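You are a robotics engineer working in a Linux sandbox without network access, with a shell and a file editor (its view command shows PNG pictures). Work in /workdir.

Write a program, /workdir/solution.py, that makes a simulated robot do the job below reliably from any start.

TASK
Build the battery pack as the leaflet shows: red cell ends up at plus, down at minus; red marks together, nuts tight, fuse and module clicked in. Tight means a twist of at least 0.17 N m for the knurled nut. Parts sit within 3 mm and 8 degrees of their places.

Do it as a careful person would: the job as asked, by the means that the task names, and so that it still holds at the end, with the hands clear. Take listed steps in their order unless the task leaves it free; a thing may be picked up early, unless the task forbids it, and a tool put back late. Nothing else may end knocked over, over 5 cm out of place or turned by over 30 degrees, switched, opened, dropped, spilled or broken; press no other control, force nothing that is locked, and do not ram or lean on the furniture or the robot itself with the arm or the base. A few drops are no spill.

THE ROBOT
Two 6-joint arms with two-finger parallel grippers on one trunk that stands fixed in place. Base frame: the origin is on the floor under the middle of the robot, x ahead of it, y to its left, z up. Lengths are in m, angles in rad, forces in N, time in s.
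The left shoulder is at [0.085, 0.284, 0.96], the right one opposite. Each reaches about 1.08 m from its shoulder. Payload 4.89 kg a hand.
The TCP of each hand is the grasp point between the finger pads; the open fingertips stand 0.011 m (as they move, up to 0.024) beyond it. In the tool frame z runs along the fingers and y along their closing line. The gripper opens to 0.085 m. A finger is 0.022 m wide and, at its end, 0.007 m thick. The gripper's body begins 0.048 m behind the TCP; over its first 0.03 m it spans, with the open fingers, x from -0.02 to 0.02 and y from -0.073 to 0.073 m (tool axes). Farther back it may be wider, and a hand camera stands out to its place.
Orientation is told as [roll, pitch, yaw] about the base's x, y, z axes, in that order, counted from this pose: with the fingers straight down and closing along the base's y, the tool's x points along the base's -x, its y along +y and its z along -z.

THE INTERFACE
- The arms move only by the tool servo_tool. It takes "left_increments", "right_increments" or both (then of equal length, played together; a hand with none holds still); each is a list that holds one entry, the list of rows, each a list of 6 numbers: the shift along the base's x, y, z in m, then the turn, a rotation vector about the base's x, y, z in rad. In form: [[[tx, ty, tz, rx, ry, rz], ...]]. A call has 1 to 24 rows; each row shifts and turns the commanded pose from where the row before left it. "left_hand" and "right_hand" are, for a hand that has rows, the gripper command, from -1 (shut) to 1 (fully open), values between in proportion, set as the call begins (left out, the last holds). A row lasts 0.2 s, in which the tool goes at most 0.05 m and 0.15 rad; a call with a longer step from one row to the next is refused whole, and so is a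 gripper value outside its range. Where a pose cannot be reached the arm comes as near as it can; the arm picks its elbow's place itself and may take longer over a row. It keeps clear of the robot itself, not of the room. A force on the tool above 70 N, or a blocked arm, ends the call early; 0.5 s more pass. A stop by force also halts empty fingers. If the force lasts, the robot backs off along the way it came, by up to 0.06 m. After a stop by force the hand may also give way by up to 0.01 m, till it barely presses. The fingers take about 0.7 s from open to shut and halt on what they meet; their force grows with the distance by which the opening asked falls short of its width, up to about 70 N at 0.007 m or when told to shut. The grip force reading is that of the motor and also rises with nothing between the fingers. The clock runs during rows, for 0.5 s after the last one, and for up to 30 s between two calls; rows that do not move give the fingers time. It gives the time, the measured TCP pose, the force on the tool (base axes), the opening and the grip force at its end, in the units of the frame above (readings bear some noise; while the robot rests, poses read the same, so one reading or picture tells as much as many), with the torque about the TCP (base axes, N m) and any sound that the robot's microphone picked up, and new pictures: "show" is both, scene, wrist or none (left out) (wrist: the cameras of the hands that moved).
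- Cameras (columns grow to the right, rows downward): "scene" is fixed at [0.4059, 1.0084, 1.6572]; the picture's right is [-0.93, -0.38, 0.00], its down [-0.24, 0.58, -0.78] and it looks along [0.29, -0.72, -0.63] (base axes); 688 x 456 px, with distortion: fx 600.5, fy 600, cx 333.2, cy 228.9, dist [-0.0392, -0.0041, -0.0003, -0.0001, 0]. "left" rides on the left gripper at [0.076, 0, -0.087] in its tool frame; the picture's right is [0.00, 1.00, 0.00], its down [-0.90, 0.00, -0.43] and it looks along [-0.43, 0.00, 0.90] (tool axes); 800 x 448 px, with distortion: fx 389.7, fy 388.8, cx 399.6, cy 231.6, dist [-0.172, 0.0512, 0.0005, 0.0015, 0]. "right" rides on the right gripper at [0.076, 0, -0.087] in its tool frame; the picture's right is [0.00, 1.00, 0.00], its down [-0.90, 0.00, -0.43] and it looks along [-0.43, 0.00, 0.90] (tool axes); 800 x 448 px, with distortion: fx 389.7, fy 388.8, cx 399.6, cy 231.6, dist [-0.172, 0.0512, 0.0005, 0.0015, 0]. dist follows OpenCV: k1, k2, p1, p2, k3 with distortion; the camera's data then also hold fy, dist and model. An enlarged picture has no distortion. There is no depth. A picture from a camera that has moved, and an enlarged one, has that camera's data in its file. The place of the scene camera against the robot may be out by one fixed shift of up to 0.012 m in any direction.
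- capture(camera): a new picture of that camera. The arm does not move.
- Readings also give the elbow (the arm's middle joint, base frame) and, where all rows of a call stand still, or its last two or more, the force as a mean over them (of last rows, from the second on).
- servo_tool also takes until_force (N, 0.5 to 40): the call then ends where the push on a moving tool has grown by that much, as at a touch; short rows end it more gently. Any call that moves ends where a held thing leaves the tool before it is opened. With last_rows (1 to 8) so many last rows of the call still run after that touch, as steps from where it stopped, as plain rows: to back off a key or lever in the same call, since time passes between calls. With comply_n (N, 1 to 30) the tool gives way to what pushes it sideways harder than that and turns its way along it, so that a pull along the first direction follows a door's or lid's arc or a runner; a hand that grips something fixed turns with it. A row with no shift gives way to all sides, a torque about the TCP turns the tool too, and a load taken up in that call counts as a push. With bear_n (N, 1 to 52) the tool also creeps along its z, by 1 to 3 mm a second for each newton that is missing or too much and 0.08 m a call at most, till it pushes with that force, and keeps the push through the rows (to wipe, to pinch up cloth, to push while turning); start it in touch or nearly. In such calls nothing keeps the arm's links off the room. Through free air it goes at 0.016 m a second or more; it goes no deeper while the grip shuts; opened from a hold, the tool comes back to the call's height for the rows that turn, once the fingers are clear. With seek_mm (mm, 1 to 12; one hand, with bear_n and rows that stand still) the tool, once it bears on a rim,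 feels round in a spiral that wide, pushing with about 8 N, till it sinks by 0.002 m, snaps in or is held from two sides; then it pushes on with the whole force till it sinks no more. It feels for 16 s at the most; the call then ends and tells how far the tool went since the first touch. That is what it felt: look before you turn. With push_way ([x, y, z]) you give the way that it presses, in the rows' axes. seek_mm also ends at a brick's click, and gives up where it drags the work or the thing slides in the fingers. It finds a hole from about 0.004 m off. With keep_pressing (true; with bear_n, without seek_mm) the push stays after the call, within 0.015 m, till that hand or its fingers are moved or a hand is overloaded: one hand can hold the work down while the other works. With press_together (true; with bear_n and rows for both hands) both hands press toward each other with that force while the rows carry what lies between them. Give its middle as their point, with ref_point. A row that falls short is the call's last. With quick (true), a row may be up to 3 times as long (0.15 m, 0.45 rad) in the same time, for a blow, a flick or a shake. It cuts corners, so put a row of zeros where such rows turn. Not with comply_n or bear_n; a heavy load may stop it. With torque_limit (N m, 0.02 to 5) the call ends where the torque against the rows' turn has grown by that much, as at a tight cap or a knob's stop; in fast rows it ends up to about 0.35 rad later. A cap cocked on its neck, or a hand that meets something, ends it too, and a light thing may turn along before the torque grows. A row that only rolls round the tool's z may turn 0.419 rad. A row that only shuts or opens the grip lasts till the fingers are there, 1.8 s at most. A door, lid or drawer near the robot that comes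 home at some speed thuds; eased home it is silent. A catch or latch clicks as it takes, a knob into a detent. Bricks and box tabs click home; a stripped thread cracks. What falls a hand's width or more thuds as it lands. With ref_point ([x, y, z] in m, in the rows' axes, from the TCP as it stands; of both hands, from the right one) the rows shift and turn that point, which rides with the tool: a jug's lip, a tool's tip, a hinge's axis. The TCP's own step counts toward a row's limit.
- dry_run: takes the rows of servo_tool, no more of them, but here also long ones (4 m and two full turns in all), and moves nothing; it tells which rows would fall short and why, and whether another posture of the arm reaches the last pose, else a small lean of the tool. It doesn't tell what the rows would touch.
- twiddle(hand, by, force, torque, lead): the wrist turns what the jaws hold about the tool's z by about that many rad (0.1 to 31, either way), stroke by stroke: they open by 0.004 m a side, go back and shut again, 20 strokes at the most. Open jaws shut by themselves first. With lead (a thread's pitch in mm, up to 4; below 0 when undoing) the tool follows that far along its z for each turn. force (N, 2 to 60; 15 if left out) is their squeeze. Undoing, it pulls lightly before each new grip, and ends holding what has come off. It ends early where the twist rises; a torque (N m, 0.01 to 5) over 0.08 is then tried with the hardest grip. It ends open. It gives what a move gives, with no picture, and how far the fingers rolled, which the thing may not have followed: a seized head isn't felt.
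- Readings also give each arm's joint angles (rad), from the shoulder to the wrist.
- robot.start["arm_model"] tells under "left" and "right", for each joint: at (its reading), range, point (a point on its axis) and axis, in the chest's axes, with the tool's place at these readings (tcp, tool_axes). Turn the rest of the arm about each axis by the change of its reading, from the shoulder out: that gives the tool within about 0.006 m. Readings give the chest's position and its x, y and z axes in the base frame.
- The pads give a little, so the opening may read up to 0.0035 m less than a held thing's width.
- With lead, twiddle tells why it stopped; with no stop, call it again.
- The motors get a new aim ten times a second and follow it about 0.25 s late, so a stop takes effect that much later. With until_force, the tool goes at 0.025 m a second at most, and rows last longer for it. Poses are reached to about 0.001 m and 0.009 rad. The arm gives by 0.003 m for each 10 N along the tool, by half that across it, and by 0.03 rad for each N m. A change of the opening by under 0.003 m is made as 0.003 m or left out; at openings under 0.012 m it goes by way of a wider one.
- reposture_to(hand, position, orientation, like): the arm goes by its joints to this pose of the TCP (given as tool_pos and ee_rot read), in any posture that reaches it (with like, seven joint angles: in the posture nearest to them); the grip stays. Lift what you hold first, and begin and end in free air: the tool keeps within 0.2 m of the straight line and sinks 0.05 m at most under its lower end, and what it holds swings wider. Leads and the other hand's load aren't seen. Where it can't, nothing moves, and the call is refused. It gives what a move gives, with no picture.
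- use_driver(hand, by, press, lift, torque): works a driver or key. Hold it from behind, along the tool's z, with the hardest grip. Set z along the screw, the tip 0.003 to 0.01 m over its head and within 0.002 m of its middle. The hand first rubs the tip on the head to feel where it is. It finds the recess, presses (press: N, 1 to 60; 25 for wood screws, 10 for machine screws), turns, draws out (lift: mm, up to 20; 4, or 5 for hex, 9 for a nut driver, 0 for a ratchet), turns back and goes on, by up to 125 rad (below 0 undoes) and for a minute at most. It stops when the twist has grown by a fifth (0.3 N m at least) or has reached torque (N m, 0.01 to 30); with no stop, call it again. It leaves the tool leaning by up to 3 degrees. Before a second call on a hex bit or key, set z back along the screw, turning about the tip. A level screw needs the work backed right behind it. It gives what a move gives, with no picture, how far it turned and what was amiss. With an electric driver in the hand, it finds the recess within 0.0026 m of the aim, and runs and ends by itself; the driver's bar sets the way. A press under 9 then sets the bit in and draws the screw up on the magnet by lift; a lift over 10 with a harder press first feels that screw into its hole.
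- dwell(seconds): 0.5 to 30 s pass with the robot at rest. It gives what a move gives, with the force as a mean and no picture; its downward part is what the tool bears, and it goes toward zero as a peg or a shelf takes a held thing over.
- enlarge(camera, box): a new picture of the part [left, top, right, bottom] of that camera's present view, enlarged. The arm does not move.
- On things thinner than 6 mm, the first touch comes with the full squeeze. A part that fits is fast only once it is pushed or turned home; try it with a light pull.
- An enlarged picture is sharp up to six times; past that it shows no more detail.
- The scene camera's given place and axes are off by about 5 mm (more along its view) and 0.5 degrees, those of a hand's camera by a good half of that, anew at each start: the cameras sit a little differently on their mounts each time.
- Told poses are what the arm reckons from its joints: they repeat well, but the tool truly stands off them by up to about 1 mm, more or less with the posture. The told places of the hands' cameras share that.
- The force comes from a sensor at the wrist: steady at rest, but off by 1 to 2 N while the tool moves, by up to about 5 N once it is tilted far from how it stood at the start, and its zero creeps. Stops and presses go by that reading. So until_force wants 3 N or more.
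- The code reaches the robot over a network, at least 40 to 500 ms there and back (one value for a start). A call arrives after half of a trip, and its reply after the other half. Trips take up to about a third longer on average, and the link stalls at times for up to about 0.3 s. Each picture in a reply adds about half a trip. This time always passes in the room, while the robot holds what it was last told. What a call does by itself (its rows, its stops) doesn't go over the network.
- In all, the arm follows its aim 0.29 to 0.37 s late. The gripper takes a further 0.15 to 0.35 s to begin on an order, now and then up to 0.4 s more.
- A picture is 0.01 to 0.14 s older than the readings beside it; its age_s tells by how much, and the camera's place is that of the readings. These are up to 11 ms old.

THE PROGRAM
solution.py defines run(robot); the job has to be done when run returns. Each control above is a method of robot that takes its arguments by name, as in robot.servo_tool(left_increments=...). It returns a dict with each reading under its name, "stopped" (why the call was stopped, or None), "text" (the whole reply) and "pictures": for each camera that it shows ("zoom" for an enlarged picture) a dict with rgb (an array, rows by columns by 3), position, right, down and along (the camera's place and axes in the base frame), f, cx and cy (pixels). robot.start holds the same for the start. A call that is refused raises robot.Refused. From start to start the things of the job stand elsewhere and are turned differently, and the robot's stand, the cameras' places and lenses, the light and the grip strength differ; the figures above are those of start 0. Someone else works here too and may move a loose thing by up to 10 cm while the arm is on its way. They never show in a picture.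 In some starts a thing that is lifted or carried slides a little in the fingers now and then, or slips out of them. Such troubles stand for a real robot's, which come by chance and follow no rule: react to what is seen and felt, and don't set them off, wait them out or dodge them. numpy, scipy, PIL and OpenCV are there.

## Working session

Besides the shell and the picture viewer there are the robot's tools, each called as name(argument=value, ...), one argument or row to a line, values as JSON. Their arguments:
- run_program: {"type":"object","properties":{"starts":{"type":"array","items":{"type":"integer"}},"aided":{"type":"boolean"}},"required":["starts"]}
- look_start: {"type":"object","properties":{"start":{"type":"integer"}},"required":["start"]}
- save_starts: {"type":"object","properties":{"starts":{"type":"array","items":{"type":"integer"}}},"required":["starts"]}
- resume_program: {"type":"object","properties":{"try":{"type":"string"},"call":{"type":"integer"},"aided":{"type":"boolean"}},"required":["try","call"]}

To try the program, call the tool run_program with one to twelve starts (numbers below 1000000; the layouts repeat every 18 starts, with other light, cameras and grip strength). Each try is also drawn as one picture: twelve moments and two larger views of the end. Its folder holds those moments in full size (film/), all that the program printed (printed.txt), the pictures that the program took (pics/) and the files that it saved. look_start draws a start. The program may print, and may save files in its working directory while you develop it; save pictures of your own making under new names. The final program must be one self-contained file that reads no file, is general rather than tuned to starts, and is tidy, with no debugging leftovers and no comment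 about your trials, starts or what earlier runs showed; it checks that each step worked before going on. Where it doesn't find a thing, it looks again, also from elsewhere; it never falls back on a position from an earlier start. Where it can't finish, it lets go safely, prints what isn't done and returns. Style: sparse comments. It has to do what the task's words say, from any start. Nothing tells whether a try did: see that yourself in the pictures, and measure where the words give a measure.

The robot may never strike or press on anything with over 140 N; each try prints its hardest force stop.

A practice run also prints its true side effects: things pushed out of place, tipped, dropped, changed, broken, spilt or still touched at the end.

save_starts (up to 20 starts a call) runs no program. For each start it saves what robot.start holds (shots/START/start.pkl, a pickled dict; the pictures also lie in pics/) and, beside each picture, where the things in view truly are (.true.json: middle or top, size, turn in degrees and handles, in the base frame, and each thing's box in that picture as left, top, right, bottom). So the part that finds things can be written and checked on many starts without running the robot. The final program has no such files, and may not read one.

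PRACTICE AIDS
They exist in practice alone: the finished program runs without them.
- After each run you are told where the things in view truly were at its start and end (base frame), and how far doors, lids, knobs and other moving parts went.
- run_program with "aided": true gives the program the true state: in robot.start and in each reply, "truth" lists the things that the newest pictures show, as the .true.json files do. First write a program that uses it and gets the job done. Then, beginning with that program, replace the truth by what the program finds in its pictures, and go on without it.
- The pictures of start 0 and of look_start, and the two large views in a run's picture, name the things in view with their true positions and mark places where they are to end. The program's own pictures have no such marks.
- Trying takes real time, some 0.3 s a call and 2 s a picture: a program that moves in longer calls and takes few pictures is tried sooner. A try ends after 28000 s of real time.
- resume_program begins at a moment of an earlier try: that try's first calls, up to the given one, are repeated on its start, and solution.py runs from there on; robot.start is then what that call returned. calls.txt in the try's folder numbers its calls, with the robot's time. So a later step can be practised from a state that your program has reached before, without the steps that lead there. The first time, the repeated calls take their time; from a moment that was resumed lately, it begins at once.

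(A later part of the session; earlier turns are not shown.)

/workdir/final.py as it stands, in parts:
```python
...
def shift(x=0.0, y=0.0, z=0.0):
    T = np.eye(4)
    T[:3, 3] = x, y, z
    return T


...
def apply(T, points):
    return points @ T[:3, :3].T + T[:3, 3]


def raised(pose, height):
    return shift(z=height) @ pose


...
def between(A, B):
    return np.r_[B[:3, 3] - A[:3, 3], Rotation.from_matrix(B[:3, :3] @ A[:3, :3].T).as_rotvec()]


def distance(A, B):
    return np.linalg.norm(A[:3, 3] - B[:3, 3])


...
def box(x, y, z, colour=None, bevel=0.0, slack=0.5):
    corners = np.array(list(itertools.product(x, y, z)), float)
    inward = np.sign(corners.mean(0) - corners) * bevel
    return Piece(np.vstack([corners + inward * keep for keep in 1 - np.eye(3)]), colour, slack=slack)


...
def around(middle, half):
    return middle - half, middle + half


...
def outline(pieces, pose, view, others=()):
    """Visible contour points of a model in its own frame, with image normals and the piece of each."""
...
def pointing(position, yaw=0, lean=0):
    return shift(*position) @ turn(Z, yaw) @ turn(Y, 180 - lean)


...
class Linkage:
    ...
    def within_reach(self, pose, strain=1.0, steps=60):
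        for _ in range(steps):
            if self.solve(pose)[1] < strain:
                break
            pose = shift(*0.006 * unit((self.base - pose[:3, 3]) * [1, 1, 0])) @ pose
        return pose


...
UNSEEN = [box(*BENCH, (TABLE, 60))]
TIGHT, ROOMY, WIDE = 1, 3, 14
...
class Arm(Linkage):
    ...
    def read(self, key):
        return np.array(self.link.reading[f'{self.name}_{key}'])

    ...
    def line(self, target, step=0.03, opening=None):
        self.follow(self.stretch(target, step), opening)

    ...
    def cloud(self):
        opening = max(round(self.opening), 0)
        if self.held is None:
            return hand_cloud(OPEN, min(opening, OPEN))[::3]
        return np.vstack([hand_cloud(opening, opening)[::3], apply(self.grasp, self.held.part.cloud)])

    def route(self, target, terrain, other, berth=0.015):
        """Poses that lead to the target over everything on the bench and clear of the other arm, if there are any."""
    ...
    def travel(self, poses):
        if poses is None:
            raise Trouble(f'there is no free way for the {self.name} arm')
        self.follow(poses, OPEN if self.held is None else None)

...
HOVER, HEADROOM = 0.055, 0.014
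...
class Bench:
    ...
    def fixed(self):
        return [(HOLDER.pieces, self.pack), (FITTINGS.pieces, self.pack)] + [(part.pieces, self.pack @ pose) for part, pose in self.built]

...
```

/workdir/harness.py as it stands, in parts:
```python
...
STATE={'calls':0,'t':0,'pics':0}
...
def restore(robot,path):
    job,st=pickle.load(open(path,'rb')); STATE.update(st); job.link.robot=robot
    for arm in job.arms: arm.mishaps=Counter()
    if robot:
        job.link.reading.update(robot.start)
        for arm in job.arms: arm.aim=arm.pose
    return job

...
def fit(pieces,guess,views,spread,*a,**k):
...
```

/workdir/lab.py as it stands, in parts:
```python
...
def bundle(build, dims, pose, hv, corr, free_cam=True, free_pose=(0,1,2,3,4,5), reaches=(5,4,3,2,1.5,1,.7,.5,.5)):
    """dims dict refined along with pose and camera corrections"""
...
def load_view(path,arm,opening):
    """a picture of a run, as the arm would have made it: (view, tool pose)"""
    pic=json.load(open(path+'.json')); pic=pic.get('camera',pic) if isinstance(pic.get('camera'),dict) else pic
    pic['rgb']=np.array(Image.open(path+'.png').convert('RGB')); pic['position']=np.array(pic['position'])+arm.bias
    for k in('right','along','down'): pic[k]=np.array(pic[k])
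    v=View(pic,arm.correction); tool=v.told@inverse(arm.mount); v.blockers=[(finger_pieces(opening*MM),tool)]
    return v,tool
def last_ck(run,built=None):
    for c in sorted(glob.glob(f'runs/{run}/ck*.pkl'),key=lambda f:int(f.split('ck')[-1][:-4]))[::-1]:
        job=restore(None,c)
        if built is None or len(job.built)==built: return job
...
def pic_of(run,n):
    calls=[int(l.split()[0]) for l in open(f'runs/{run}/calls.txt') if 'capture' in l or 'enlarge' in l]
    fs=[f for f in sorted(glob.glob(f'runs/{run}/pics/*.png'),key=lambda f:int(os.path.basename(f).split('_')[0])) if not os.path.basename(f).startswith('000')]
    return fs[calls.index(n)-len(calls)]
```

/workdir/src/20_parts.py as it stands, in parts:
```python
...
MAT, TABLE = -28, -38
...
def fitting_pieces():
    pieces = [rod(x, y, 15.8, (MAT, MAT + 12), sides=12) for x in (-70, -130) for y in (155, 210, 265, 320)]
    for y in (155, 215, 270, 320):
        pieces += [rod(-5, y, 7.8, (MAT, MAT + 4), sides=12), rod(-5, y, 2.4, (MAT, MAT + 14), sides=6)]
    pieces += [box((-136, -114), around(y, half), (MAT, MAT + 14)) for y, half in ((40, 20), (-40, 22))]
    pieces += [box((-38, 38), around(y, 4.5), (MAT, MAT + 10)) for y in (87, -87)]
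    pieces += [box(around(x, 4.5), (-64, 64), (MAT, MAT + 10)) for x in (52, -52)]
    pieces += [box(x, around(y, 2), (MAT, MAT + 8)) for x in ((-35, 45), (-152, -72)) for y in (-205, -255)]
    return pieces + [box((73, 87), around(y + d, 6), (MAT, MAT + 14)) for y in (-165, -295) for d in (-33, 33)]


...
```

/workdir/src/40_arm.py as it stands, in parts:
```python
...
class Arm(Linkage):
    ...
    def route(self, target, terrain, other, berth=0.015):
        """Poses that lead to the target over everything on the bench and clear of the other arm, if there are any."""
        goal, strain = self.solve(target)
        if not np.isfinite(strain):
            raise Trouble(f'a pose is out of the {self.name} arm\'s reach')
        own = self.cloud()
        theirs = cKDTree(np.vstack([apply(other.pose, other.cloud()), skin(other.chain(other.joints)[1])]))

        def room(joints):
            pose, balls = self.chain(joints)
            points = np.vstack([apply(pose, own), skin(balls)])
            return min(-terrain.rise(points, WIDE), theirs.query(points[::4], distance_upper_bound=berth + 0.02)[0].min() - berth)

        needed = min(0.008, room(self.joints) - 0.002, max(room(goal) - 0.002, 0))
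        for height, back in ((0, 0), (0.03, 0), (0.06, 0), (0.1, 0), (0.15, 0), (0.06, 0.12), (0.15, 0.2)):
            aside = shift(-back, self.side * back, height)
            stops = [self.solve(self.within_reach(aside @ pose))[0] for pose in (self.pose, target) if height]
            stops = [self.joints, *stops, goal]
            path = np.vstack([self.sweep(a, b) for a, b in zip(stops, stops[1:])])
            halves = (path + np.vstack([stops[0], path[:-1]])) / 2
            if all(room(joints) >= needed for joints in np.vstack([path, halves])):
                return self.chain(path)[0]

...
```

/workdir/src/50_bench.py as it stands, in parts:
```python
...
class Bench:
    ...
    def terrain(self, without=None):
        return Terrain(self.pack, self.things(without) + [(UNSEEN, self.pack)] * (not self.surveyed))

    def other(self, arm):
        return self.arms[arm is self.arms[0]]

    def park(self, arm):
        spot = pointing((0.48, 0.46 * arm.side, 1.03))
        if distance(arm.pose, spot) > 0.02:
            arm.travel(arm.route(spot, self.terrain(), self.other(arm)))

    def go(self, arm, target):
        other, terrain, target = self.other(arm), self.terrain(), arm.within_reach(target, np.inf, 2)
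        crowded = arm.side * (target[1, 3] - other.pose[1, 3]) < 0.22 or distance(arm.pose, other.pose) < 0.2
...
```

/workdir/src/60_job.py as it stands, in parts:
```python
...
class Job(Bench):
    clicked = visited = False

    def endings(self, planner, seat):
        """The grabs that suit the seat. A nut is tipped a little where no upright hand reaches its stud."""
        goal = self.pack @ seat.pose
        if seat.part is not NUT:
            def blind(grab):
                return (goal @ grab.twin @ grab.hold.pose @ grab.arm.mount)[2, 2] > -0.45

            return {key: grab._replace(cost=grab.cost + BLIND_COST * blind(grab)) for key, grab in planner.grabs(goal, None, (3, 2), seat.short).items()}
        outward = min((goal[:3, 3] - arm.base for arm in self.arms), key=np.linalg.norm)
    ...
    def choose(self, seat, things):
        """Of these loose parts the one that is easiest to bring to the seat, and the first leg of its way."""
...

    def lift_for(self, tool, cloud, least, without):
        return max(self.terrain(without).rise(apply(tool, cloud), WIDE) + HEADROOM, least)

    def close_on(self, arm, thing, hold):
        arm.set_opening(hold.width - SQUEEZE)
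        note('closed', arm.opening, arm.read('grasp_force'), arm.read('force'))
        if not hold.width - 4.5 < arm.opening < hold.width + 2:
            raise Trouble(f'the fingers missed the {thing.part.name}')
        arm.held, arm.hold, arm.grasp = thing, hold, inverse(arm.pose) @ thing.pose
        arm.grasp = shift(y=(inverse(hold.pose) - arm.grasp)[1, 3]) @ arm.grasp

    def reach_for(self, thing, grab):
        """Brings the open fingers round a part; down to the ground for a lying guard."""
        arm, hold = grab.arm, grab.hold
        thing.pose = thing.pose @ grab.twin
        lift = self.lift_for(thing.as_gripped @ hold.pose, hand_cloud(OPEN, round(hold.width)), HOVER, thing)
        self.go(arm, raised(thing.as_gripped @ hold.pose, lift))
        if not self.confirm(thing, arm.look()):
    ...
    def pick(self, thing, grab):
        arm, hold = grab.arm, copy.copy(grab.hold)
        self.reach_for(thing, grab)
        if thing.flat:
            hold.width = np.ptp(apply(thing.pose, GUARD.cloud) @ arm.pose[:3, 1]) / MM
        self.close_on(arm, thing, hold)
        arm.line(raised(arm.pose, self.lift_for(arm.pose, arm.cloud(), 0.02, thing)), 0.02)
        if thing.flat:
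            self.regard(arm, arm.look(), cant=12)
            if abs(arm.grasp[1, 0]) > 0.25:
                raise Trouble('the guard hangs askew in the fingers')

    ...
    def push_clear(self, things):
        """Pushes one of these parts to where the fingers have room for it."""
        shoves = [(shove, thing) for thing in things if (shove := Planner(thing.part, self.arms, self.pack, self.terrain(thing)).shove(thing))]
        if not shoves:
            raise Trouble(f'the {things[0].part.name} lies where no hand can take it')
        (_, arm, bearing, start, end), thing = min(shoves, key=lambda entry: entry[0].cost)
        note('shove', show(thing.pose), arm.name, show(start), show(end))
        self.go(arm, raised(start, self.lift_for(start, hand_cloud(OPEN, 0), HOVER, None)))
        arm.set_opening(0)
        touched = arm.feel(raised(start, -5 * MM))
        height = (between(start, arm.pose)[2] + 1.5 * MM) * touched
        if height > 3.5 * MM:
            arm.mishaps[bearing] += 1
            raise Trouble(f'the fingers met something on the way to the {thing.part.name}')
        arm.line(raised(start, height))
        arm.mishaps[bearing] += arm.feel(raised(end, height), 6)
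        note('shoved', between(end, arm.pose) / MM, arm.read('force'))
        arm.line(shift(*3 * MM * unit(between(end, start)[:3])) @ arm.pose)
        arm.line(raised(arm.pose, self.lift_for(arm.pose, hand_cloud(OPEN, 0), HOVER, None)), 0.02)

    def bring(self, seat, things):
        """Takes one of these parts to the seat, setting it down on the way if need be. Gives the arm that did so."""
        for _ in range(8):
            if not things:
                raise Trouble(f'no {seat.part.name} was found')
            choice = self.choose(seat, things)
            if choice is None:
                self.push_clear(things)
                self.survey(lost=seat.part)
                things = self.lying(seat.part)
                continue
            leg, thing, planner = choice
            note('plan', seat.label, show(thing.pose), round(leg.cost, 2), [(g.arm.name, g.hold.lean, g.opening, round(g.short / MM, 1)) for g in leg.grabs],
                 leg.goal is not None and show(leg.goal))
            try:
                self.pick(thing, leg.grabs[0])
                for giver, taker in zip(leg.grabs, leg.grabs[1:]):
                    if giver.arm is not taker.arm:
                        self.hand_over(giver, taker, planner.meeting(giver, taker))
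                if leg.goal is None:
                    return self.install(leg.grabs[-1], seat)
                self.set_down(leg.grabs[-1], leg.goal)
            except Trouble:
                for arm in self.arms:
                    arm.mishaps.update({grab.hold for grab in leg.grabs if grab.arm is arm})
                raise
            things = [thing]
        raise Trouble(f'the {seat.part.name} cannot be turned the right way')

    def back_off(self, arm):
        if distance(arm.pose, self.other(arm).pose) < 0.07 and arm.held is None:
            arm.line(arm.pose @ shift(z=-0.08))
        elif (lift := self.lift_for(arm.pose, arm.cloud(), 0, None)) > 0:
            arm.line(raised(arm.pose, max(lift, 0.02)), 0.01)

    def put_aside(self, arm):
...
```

View /workdir/pics/a.png

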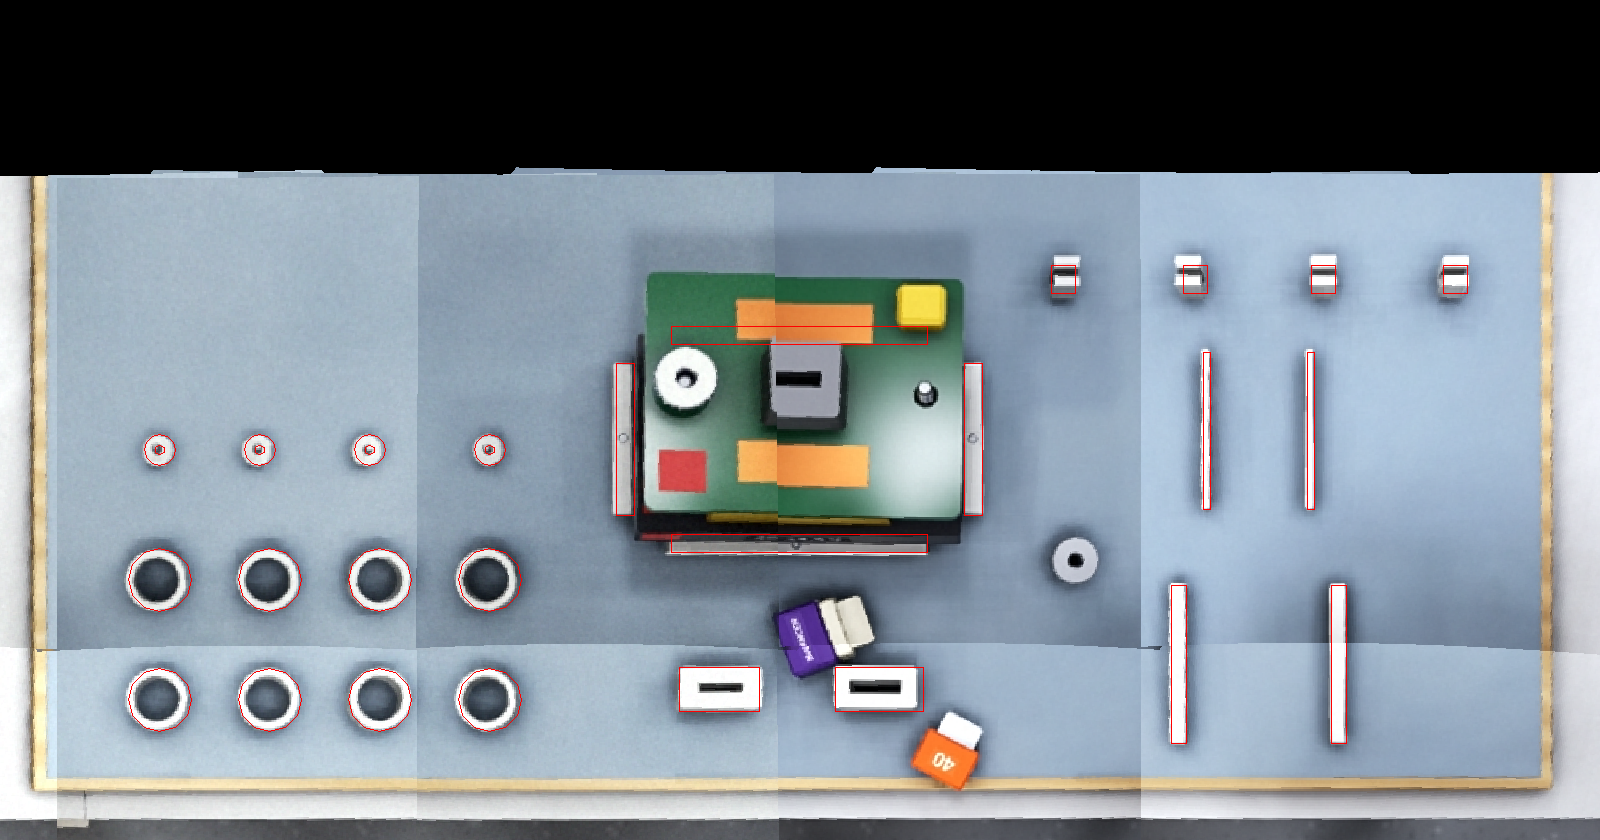

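```bash
cd /workdir && cat > t64.py <<'E'
from lab import *
def build(nx0,nx1,ny0,ny1,nw,nh,fx0,fx1,fy0,fy1,fw,fh):
    return [box((nx0,nx1),around(y,nw),(MAT,MAT+nh),'any') for y in (ny0,ny1)]+[box((fx0,fx1),around(y,fw),(MAT,MAT+fh),'any') for y in (fy0,fy1)]
dims=dict(nx0=-152,nx1=-72,ny0=-190,ny1=-270,nw=4,nh=7,fx0=-35,fx1=45,fy0=-204,fy1=-256,fw=2,fh=7)
ims=[]
for run in sorted(glob.glob('runs/04[678]_start*')):
    run=run[5:]
    job=last_ck(run,14)
    if job is None: continue
    n0=STATE['calls']
    calls=[int(l.split()[0]) for l in open(f'runs/{run}/calls.txt') if 'capture' in l]
    pieces=build(**dims); best=(0,None)
    for n in calls:
        if n<n0-1: continue
        f=pic_of(run,n); arm=job.arms['right' in f]; v=load_view(f[:-4],arm,85)[0]
        c=len(outline(pieces[:2],job.pack,v,job.fixed()[2:])[0])
        if c>best[0]: best=c,v
    if best[1] is None: print(run,'none'); continue
    pose,q=fit(pieces,job.pack,[best[1]],(2,2,.5,.1,.1,.3),3*MM,others=job.fixed()[2:])
    print(run,int(run.split('start')[1])%18,best[0],round(q,2),between(job.pack,pose)[:3]/MM)
E
python3 t64.py
```

```text
047_start132 6 140 0.58 [-0.1049 -0.14    0.0371]
047_start138 12 140 0.54 [-0.1242 -0.2897  0.0019]
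047_start140 14 140 0.66 [ 0.2536 -0.0698  0.0137]
047_start142 16 140 0.54 [-0.1156 -0.1111  0.0498]
047_start143 17 100 0.55 [-0.1897 -0.242   0.0416]
048_start126 0 140 0.4 [0.4994 0.1962 0.0559]
048_start129 3 140 0.61 [0.3063 0.6047 0.1567]
048_start133 7 140 0.69 [ 0.1624 -0.3737 -0.0368]
048_start134 8 133 0.61 [-0.0181  0.6812  0.1003]
048_start161 17 140 0.65 [ 0.1854  0.3375 -0.0048]
```

```bash
cd /workdir && cat > t65.py <<'E'
from lab import *
run='048_start161'
job=restore(None,f'runs/{run}/ck595.pkl')
views=[]
for n in (763,765,767,769,771,773,776,778,780,782,725,727,729,731,733,735,738,740,742,744,746,753,755,758,784,797,795,603,610):
    f=pic_of(run,n); arm=job.arms['left' not in f]
    views.append(load_view(f[:-4],arm,85)[0])
pack=job.pack@shift(.0008,-.0007,0)
hv=[('x',v) for v in views]
for v in views: v.told=v.pose; v.blockers+= [(HOLDER.pieces,pack),(PLATE.pieces,pack@shift(z=.046))]
def b1(x0,x1,d,w,h,c): return [box((x0,x1),around(y+c+s*d,w),(MAT,MAT+h),'any') for y in (-165,-295) for s in (1,-1)]
bundle(b1,dict(x0=73,x1=87,d=33,w=6,h=14,c=0),pack,hv,{'x':np.eye(4)},False,(),reaches=(3,2,1.5,1,1))
def b2(x0,x1,w0,w1,h): return [box((x0,x1),around(y,w),(MAT,MAT+h),'any') for y,w in ((40,w0),(-40,w1))]
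bundle(b2,dict(x0=-136,x1=-114,w0=20,w1=22,h=14),pack,hv,{'x':np.eye(4)},False,(),reaches=(3,2,1.5,1,1))
def b3(r,h): return [rod(x,y,r,(MAT,MAT+h),'any') for x in (-70,-130) for y in (155,210,265,320)]
bundle(b3,dict(r=15.8,h=12),pack,hv,{'x':np.eye(4)},False,(),reaches=(3,2,1.5,1,1))
def b4(r,h,r2,h2): return [p for y in (155,215,270,320) for p in (rod(-5,y,r,(MAT,MAT+h),'any'),rod(-5,y,r2,(MAT+h,MAT+h2),'any'))]
bundle(b4,dict(r=7.8,h=4,r2=2.4,h2=14),pack,hv,{'x':np.eye(4)},False,(),reaches=(3,2,1.5,1,1))
def b5(a,b,w,h,yy,xx): return [box((-a,a),around(y,w),(MAT,MAT+h),'any') for y in (yy,-yy)]+[box(around(x,w),(-b,b),(MAT,MAT+h),'any') for x in (xx,-xx)]
bundle(b5,dict(a=38,b=64,w=4.5,h=10,yy=87,xx=52),pack,hv,{'x':np.eye(4)},False,(),reaches=(3,2,1.5,1,1))
E
python3 t65.py
```

```text
median miss mm 0.237 pos [ 0.7808 -0.0806  0.778 ] rot [0.   0.   0.05] {'x0': 72.87, 'x1': 86.4, 'd': 32.01, 'w': 6.01, 'h': 16.1, 'c': 0.36}
median miss mm 0.307 pos [ 0.7808 -0.0806  0.778 ] rot [0.   0.   0.05] {'x0': -135.43, 'x1': -115.68, 'w0': 19.8, 'w1': 19.42, 'h': 15.36}
median miss mm 0.453 pos [ 0.7808 -0.0806  0.778 ] rot [0.   0.   0.05] {'r': 14.62, 'h': 11.27}
median miss mm 0.434 pos [ 0.7808 -0.0806  0.778 ] rot [0.   0.   0.05] {'r': 6.68, 'h': 5.41, 'r2': 2.18, 'h2': 11.22}
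median miss mm 0.341 pos [ 0.7808 -0.0806  0.778 ] rot [0.   0.   0.05] {'a': 36.83, 'b': 64.86, 'w': 4.46, 'h': 8.6, 'yy': 87.69, 'xx': 53.19}
```

```bash
cd /workdir && cp -r src src_bak_048 && python3 - <<'E'
import re
def sub(path,a,b,n=1):
    s=open(path).read(); assert s.count(a)==n,(path,a,s.count(a)); open(path,'w').write(s.replace(a,b))
P='src/20_parts.py'
sub(P,"""    pieces += [box((-136, -114), around(y, half), (MAT, MAT + 14)) for y, half in ((40, 20), (-40, 22))]""",
"""    pieces += [box((-136, -114), around(y, 20.5), (MAT, MAT + 15.5)) for y in (40, -40)]""")
sub(P,"""    pieces += [box(x, around(y, 2), (MAT, MAT + 8)) for x in ((-35, 45), (-152, -72)) for y in (-205, -255)]
    return pieces + [box((73, 87), around(y + d, 6), (MAT, MAT + 14)) for y in (-165, -295) for d in (-33, 33)]""",
"""    pieces += [box((-35, 45), around(y, 2), (MAT, MAT + 8)) for y in (-204, -256)]
    pieces += [box((-152, -72), around(y, 4), (MAT, MAT + 8)) for y in (-190, -270)]
    return pieces + [box((73, 87), around(y + d, 6), (MAT, MAT + 16)) for y in (-165, -295) for d in (-32, 32)]""")
B='src/50_bench.py'
sub(B,"""    def park(self, arm):
        spot = pointing((0.48, 0.46 * arm.side, 1.03))
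        if distance(arm.pose, spot) > 0.02:
            arm.travel(arm.route(spot, self.terrain(), self.other(arm)))

    def go(self, arm, target):
""","""    def lift_for(self, tool, cloud, least, without):
        return max(self.terrain(without).rise(apply(tool, cloud), WIDE) + HEADROOM, least)

    def rise(self, arm):
        \"\"\"Takes a hand that is down among the things straight up.\"\"\"
        if (lift := self.lift_for(arm.pose, arm.cloud(), 0, None)) > HEADROOM / 2:
            arm.line(arm.within_reach(raised(arm.pose, max(lift, 0.02)), np.inf, 4), 0.01)

    def park(self, arm):
        spot = pointing((0.48, 0.46 * arm.side, 1.03))
        if distance(arm.pose, spot) > 0.02:
            self.rise(arm)
            arm.travel(arm.route(spot, self.terrain(), self.other(arm)))

    def go(self, arm, target):
        self.rise(arm)
""")
J='src/60_job.py'
sub(J,"""    def lift_for(self, tool, cloud, least, without):
        return max(self.terrain(without).rise(apply(tool, cloud), WIDE) + HEADROOM, least)

""","")
sub(J,"""        elif (lift := self.lift_for(arm.pose, arm.cloud(), 0, None)) > 0:
            arm.line(raised(arm.pose, max(lift, 0.02)), 0.01)
""","""        else:
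            self.rise(arm)
""")
sub(J,"""    clicked = visited = False
""","""    clicked = visited = False
    fumbles = 0
""")
sub(J,"""        arm, hold = grab.arm, copy.copy(grab.hold)
        self.reach_for(thing, grab)
""","""        arm, hold = grab.arm, copy.copy(grab.hold)
        self.fumbles += 1
        self.reach_for(thing, grab)
""")
sub(J,"""        self.close_on(arm, thing, hold)
        arm.line(raised(arm.pose, self.lift_for(arm.pose, arm.cloud(), 0.02, thing)), 0.02)
""","""        self.close_on(arm, thing, hold)
        self.fumbles = 0
        arm.line(raised(arm.pose, self.lift_for(arm.pose, arm.cloud(), 0.02, thing)), 0.02)
""")
sub(J,"""            choice = self.choose(seat, things)
            if choice is None:
                self.push_clear(things)
""","""            choice = self.choose(seat, things) if self.fumbles < 4 else None
            if choice is None:
                self.fumbles = 0
                self.push_clear(things)
""")
sub(J,'''"""Pushes one of these parts to where the fingers have room for it."""''','''"""Pushes one of these parts to where the fingers can get hold of it."""''')
E
python3 build.py
grep -n "\.route(" src/*.py; cat full.sh; cat build.py
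```

```text
undefined: set()
never used: set()
2209 lines; longest 155
src/50_bench.py:68:            arm.travel(arm.route(spot, self.terrain(), self.other(arm)))
src/50_bench.py:74:        poses = None if crowded else arm.route(target, terrain, other, 0.06)
src/50_bench.py:77:            poses = arm.route(target, terrain, other)
src/50_bench.py:152:            poses = helper.route(tool, terrain, arm, 0.03) if np.isfinite(cost) else None
src/60_job.py:119:        a.travel(a.route(meeting.pose @ inverse(a.grasp), terrain, b))
src/60_job.py:121:        b.travel(b.route(thing.pose @ taker.hold.pose @ shift(z=-0.06), terrain, a))
src/60_job.py:444:            poses = arm.route(over, terrain, other) if np.isfinite(arm.solve(over)[1]) else None
#!/bin/bash
# solution.py = the real run() with notes and checkpoints
cat > /workdir/solution.py <<F
import sys; sys.path.insert(0,'/workdir')
import harness
def run(robot):
    harness.STATE['record']=True
    harness.whole(robot)
F
cd /workdir && python3 -c "import harness"
"""src/*.py -> final.py (notes stripped); with argument 'go' also -> solution.py"""
import ast, glob, sys, shutil, builtins
text=''.join(open(f).read() for f in sorted(glob.glob('/workdir/src/[0-9]*.py')))
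drop=set()
for n in ast.walk(ast.parse(text)):
    if isinstance(n,ast.Expr) and isinstance(n.value,ast.Call) and getattr(n.value.func,'id','')=='note':
        drop|=set(range(n.lineno,n.end_lineno+1))
text=''.join(l for i,l in enumerate(text.splitlines(True),1) if i not in drop)
tree=ast.parse(text)
open('/workdir/final.py','w').write(text)
loads={n.id for n in ast.walk(tree) if isinstance(n,ast.Name) and isinstance(n.ctx,ast.Load)}|{n.attr for n in ast.walk(tree) if isinstance(n,ast.Attribute) and isinstance(n.ctx,ast.Load)}
stores={n.id for n in ast.walk(tree) if isinstance(n,ast.Name) and isinstance(n.ctx,ast.Store)}|{n.name for n in ast.walk(tree) if isinstance(n,(ast.FunctionDef,ast.ClassDef,ast.ExceptHandler)) and n.name}|{a.arg for n in ast.walk(tree) if isinstance(n,ast.arguments) for a in n.args+n.kwonlyargs+[x for x in (n.vararg,n.kwarg) if x]}|{(a.asname or a.name) for n in ast.walk(tree) if isinstance(n,(ast.Import,ast.ImportFrom)) for a in n.names}
names={n.id for n in ast.walk(tree) if isinstance(n,ast.Name) and isinstance(n.ctx,ast.Load)}
print('undefined:',names-stores-set(dir(builtins)))
print('never used:',stores-loads-{'_','run','__init__','again'})
for f in ast.walk(tree):
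    if isinstance(f,ast.FunctionDef):
        l={n.id for n in ast.walk(f) if isinstance(n,ast.Name) and isinstance(n.ctx,ast.Load)}
        s={n.id for n in ast.walk(f) if isinstance(n,ast.Name) and isinstance(n.ctx,ast.Store)}|{a.arg for a in f.args.args}
        if s-l-{'_','self'}: print('unused in',f.name,s-l-{'_','self'})
print(len(text.splitlines()),'lines; longest',max(map(len,text.splitlines())))
if sys.argv[1:]==['go']: shutil.copy('/workdir/final.py','/workdir/solution.py')
```

```bash
cd /workdir && python3 - <<'E'
def sub(path,a,b,n=1):
    s=open(path).read(); assert s.count(a)==n,(path,a,s.count(a)); open(path,'w').write(s.replace(a,b))
A='src/40_arm.py'
sub(A,"""            return min(-terrain.rise(points, WIDE), theirs.query(points[::4], distance_upper_bound=berth + 0.02)[0].min() - berth)

        needed = min(0.008, room(self.joints) - 0.002, max(room(goal) - 0.002, 0))
""","""            return np.array([-terrain.rise(points, WIDE), theirs.query(points[::4], distance_upper_bound=berth + 0.02)[0].min() - berth])

        needed = np.minimum(room(self.joints) - 0.002, np.clip(room(goal) - 0.002, 0, 0.008))
""")
sub(A,"""            if all(room(joints) >= needed for joints in np.vstack([path, halves])):""","""            if all((room(joints) >= needed).all() for joints in np.vstack([path, halves])):""")
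E
python3 build.py; cat src/30_vision.py
```

```text
undefined: set()
never used: set()
2209 lines; longest 155


# ---------------------------------------------------------------- pictures and model fitting

CONTRAST = {name: np.array(weights, np.float32) for name, weights in {
    'light': (.33, .33, .33), 'dark': (-.33, -.33, -.33), 'red': (.8, -.6, -.2), 'green': (-.7, 1, -.3),
    'blue': (-.9, 0, .9), 'yellow': (.4, .4, -.8), 'orange': (.8, -.2, -.6), 'purple': (.3, -.9, .6)}.items()}


class View:
    def __init__(self, picture, correction=np.eye(4), blockers=()):
        self.rgb = np.ascontiguousarray(picture['rgb'])
        self.told = frame(picture['position'], picture['right'], picture['along'])
        self.pose = self.told @ correction
        self.focal = np.array([picture['f'], picture.get('fy', picture['f'])])
        self.middle = np.array([picture['cx'], picture['cy']])
        self.dist = np.array(picture.get('dist', np.zeros(5)), float)
        self.size = np.array(self.rgb.shape[1::-1])
        self.blockers = list(blockers)
        self.smooth = cv2.GaussianBlur(self.rgb.astype(np.float32), (0, 0), 0.8)
        self.maps = {}

    @property
    def eye(self):
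        return self.pose[:3, 3]

    def project(self, points, pose=None):
        local = apply(inverse(self.pose if pose is None else pose), points)
        depth = np.maximum(local[..., 2], 1e-3)
        x, y = local[..., 0] / depth, local[..., 1] / depth
        k1, k2, p1, p2, k3 = self.dist
        r2 = np.minimum(x * x + y * y, 4.0)
        gain = 1 + r2 * (k1 + r2 * (k2 + r2 * k3))
        return self.middle + self.focal * np.stack([x * gain + 2 * p1 * x * y + p2 * (r2 + 2 * x * x),
                                                    y * gain + 2 * p2 * x * y + p1 * (r2 + 2 * y * y)], -1)

    def ray(self, pixel):
        wanted = (np.asarray(pixel, float) - self.middle) / self.focal
        xy = wanted
        for _ in range(12):
            r2 = xy @ xy
            xy = wanted / (1 + r2 * (self.dist[0] + r2 * self.dist[1]))
        return unit(self.pose[:3, :3] @ np.r_[xy, 1])

    def on_level(self, pixel, z):
        ray = self.ray(pixel)
        return self.eye + ray * (z - self.eye[2]) / min(ray[2], -1e-3)

    def inside(self, pixels, border=2):
        return ((pixels >= border) & (pixels <= self.size - 1 - border)).all(-1)

    def pixel_size(self, point):
        return max((point - self.eye) @ self.pose[:3, 2], 1e-3) / self.focal[0]

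    def shows(self, points, others=()):
        return self.inside(self.project(points)) & in_sight(self.eye, points, [*self.blockers, *others])


def sample(image, pixels):
    flat = pixels.reshape(-1, 2).astype(np.float32)
    count = len(flat)
    flat = np.resize(flat, (-(-count // 512), 512, 2))
    values = cv2.remap(image, flat, None, cv2.INTER_LINEAR, borderMode=cv2.BORDER_REPLICATE)
    return values.reshape(-1, *image.shape[2:])[:count].reshape(*pixels.shape[:-1], *image.shape[2:])


def hidden(pieces, eye, points):
    out = np.zeros(len(points), bool)
    rays = points - eye
    rays /= np.linalg.norm(rays, axis=1, keepdims=True)
    for piece in pieces:
        if piece.planes is not None:
            to = piece.centre - eye
            near = ~out & (to @ to - (rays @ to) ** 2 < piece.radius ** 2)
            if near.any():
                out[near] = piece.hides(eye, points[near])
    return out


def in_sight(eye, points, things):
    seen = np.ones(len(points), bool)
    for pieces, pose in things:
        back = inverse(pose)
        seen &= ~hidden(pieces, apply(back, eye), apply(back, points))
    return seen


def outline(pieces, pose, view, others=()):
    """Visible contour points of a model in its own frame, with image normals and the piece of each."""
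    eye = apply(inverse(pose), view.eye)
    scale = view.pixel_size(pose[:3, 3])
    found = []
    for index, piece in enumerate(pieces):
        if piece.colour is None or piece.facing is not None and unit(eye - piece.centre) @ piece.facing < 0.2:
            continue
        pixels = view.project(apply(pose, piece.points))
        ring = cv2.convexHull(pixels.astype(np.float32), returnPoints=False)[:, 0]
        after = np.roll(ring, -1)
        edges = pixels[after] - pixels[ring]
        lengths = np.linalg.norm(edges, axis=1) + 1e-9
        ends = np.cumsum(lengths)
        count = int(np.clip(ends[-1] * scale / (2 * MM), 12, 70))
        at = (np.arange(count) + 0.5) * ends[-1] / count
        k = np.searchsorted(ends, at)
        share = (1 - (ends[k] - at) / lengths[k])[:, None]
        points = piece.points[ring[k]] * (1 - share) + piece.points[after[k]] * share
        normals = np.c_[edges[k, 1], -edges[k, 0]] / lengths[k, None]
        normals *= np.sign(((pixels[ring[k]] - pixels.mean(0)) * normals).sum(1, keepdims=True))
        found.append(np.c_[points, normals, np.full(count, index)])
    if not found:
        return np.zeros((0, 3)), np.zeros((0, 2)), np.zeros(0, int)
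    found = np.vstack(found)
    found = found[view.shows(apply(pose, found[:, :3]), [(pieces, pose), *others])]
    return found[:, :3], found[:, 3:5], found[:, 5].astype(int)


def match(pieces, pose, view, reach, others=()):
    """Looks across the model's contours for the picture's edges, up to reach (m) away."""
    points, normals, index = outline(pieces, pose, view, others)
    if not len(points):
        return points, normals, np.zeros((0, 2)), np.zeros(0), index
    pixels = view.project(apply(pose, points))
    span = max(reach / view.pixel_size(pose[:3, 3]), 2.0)
    step = max(0.5, span / 14)
    steps = np.arange(-int(span / step) - 2, int(span / step) + 3) * step
    along = normals[:, ::-1] * [1, -1]
    lines = pixels[:, None] + normals[:, None] * steps[:, None]
    profile = sum(sample(view.smooth, lines + side * along[:, None]) for side in (-1.5, 0, 1.5)) / 3
    fall = (profile[:, :-2] - profile[:, 2:]) / (2 * step) ** 0.5
    strength = np.linalg.norm(fall, axis=2) / 1.7
    for i in np.unique(index):
        if pieces[i].colour in CONTRAST:
            mine = index == i
            strength[mine] = np.sqrt(np.maximum(fall[mine] @ CONTRAST[pieces[i].colour], 0) * strength[mine])
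    inner = strength[:, 1:-1]
    peak = (inner >= strength[:, :-2]) & (inner >= strength[:, 2:])
    best = (peak * np.sqrt(inner) * np.exp(-0.7 * (steps[2:-2] / span) ** 2)).argmax(1) + 1
    rows = np.arange(len(best))
    before, top, after = (strength[rows, best + k] for k in (-1, 0, 1))
    offset = steps[best + 1] + step * np.clip((before - after) / np.minimum(2 * (before - 2 * top + after), -1e-6), -.5, .5)
    weight = np.clip((top - 1.5) / 4, 0, 1) * peak[rows, best - 1]
    return points, normals, pixels + normals * offset[:, None], weight, index


def misses(pose, view, found, camera=None):
    points, normals, edges = found[:3]
    return ((view.project(apply(pose, points), camera) - edges) * normals).sum(1) * view.pixel_size(pose[:3, 3])


def improved(errors, weight, state, softs, noise):
    """One robust Gauss-Newton step. The state is in units of its own doubt."""
    error, ones = errors(state), np.eye(len(state))
    slope = np.stack([(errors(state + 1e-3 * e) - error) / 1e-3 for e in ones], 1)
    change = 0 * state
    for soft in softs:
        w = weight / (1 + ((error + slope @ change) / soft) ** 2) ** 2 / (noise + soft) ** 2
        change = -np.linalg.solve(slope.T * w @ slope + ones, slope.T * w @ error + state)
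    return state + change


def fit(pieces, guess, views, spread, reach=4 * MM, axes=np.eye(3), others=()):
    """Refines a pose on the pictures' edges. spread: its doubt along and about the axes (mm, degrees).

    Gives the pose and the share of the contour that the pictures bear out."""
    basis = np.kron(np.eye(2), axes) * np.r_[np.array(spread[:3]) * MM, np.radians(spread[3:])]
    state = np.zeros(6)
    fine = max((0.3 if len(views) == 1 else 0.5) * MM, 0.8 * np.mean([view.pixel_size(guess[:3, 3]) for view in views]))
    for width in np.geomspace(max(reach, 2 * fine), 2 * fine, 5):
        pose = nudge(guess, basis @ state)
        found = [match(pieces, pose, view, width, others) for view in views]
        weight = np.concatenate([f[3] for f in found])
        if weight.sum() < 6:
            return guess, 0.0

        def errors(s):
            moved = nudge(guess, basis @ s)
            return np.concatenate([misses(moved, view, f) for view, f in zip(views, found)])

        state = improved(errors, weight, state, np.geomspace(0.6 * width, max(0.15 * width, fine / 2), 6), 4 * fine)
    return nudge(guess, basis @ state), float(np.mean(weight * (np.abs(errors(state)) < fine * 1.3)))
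```

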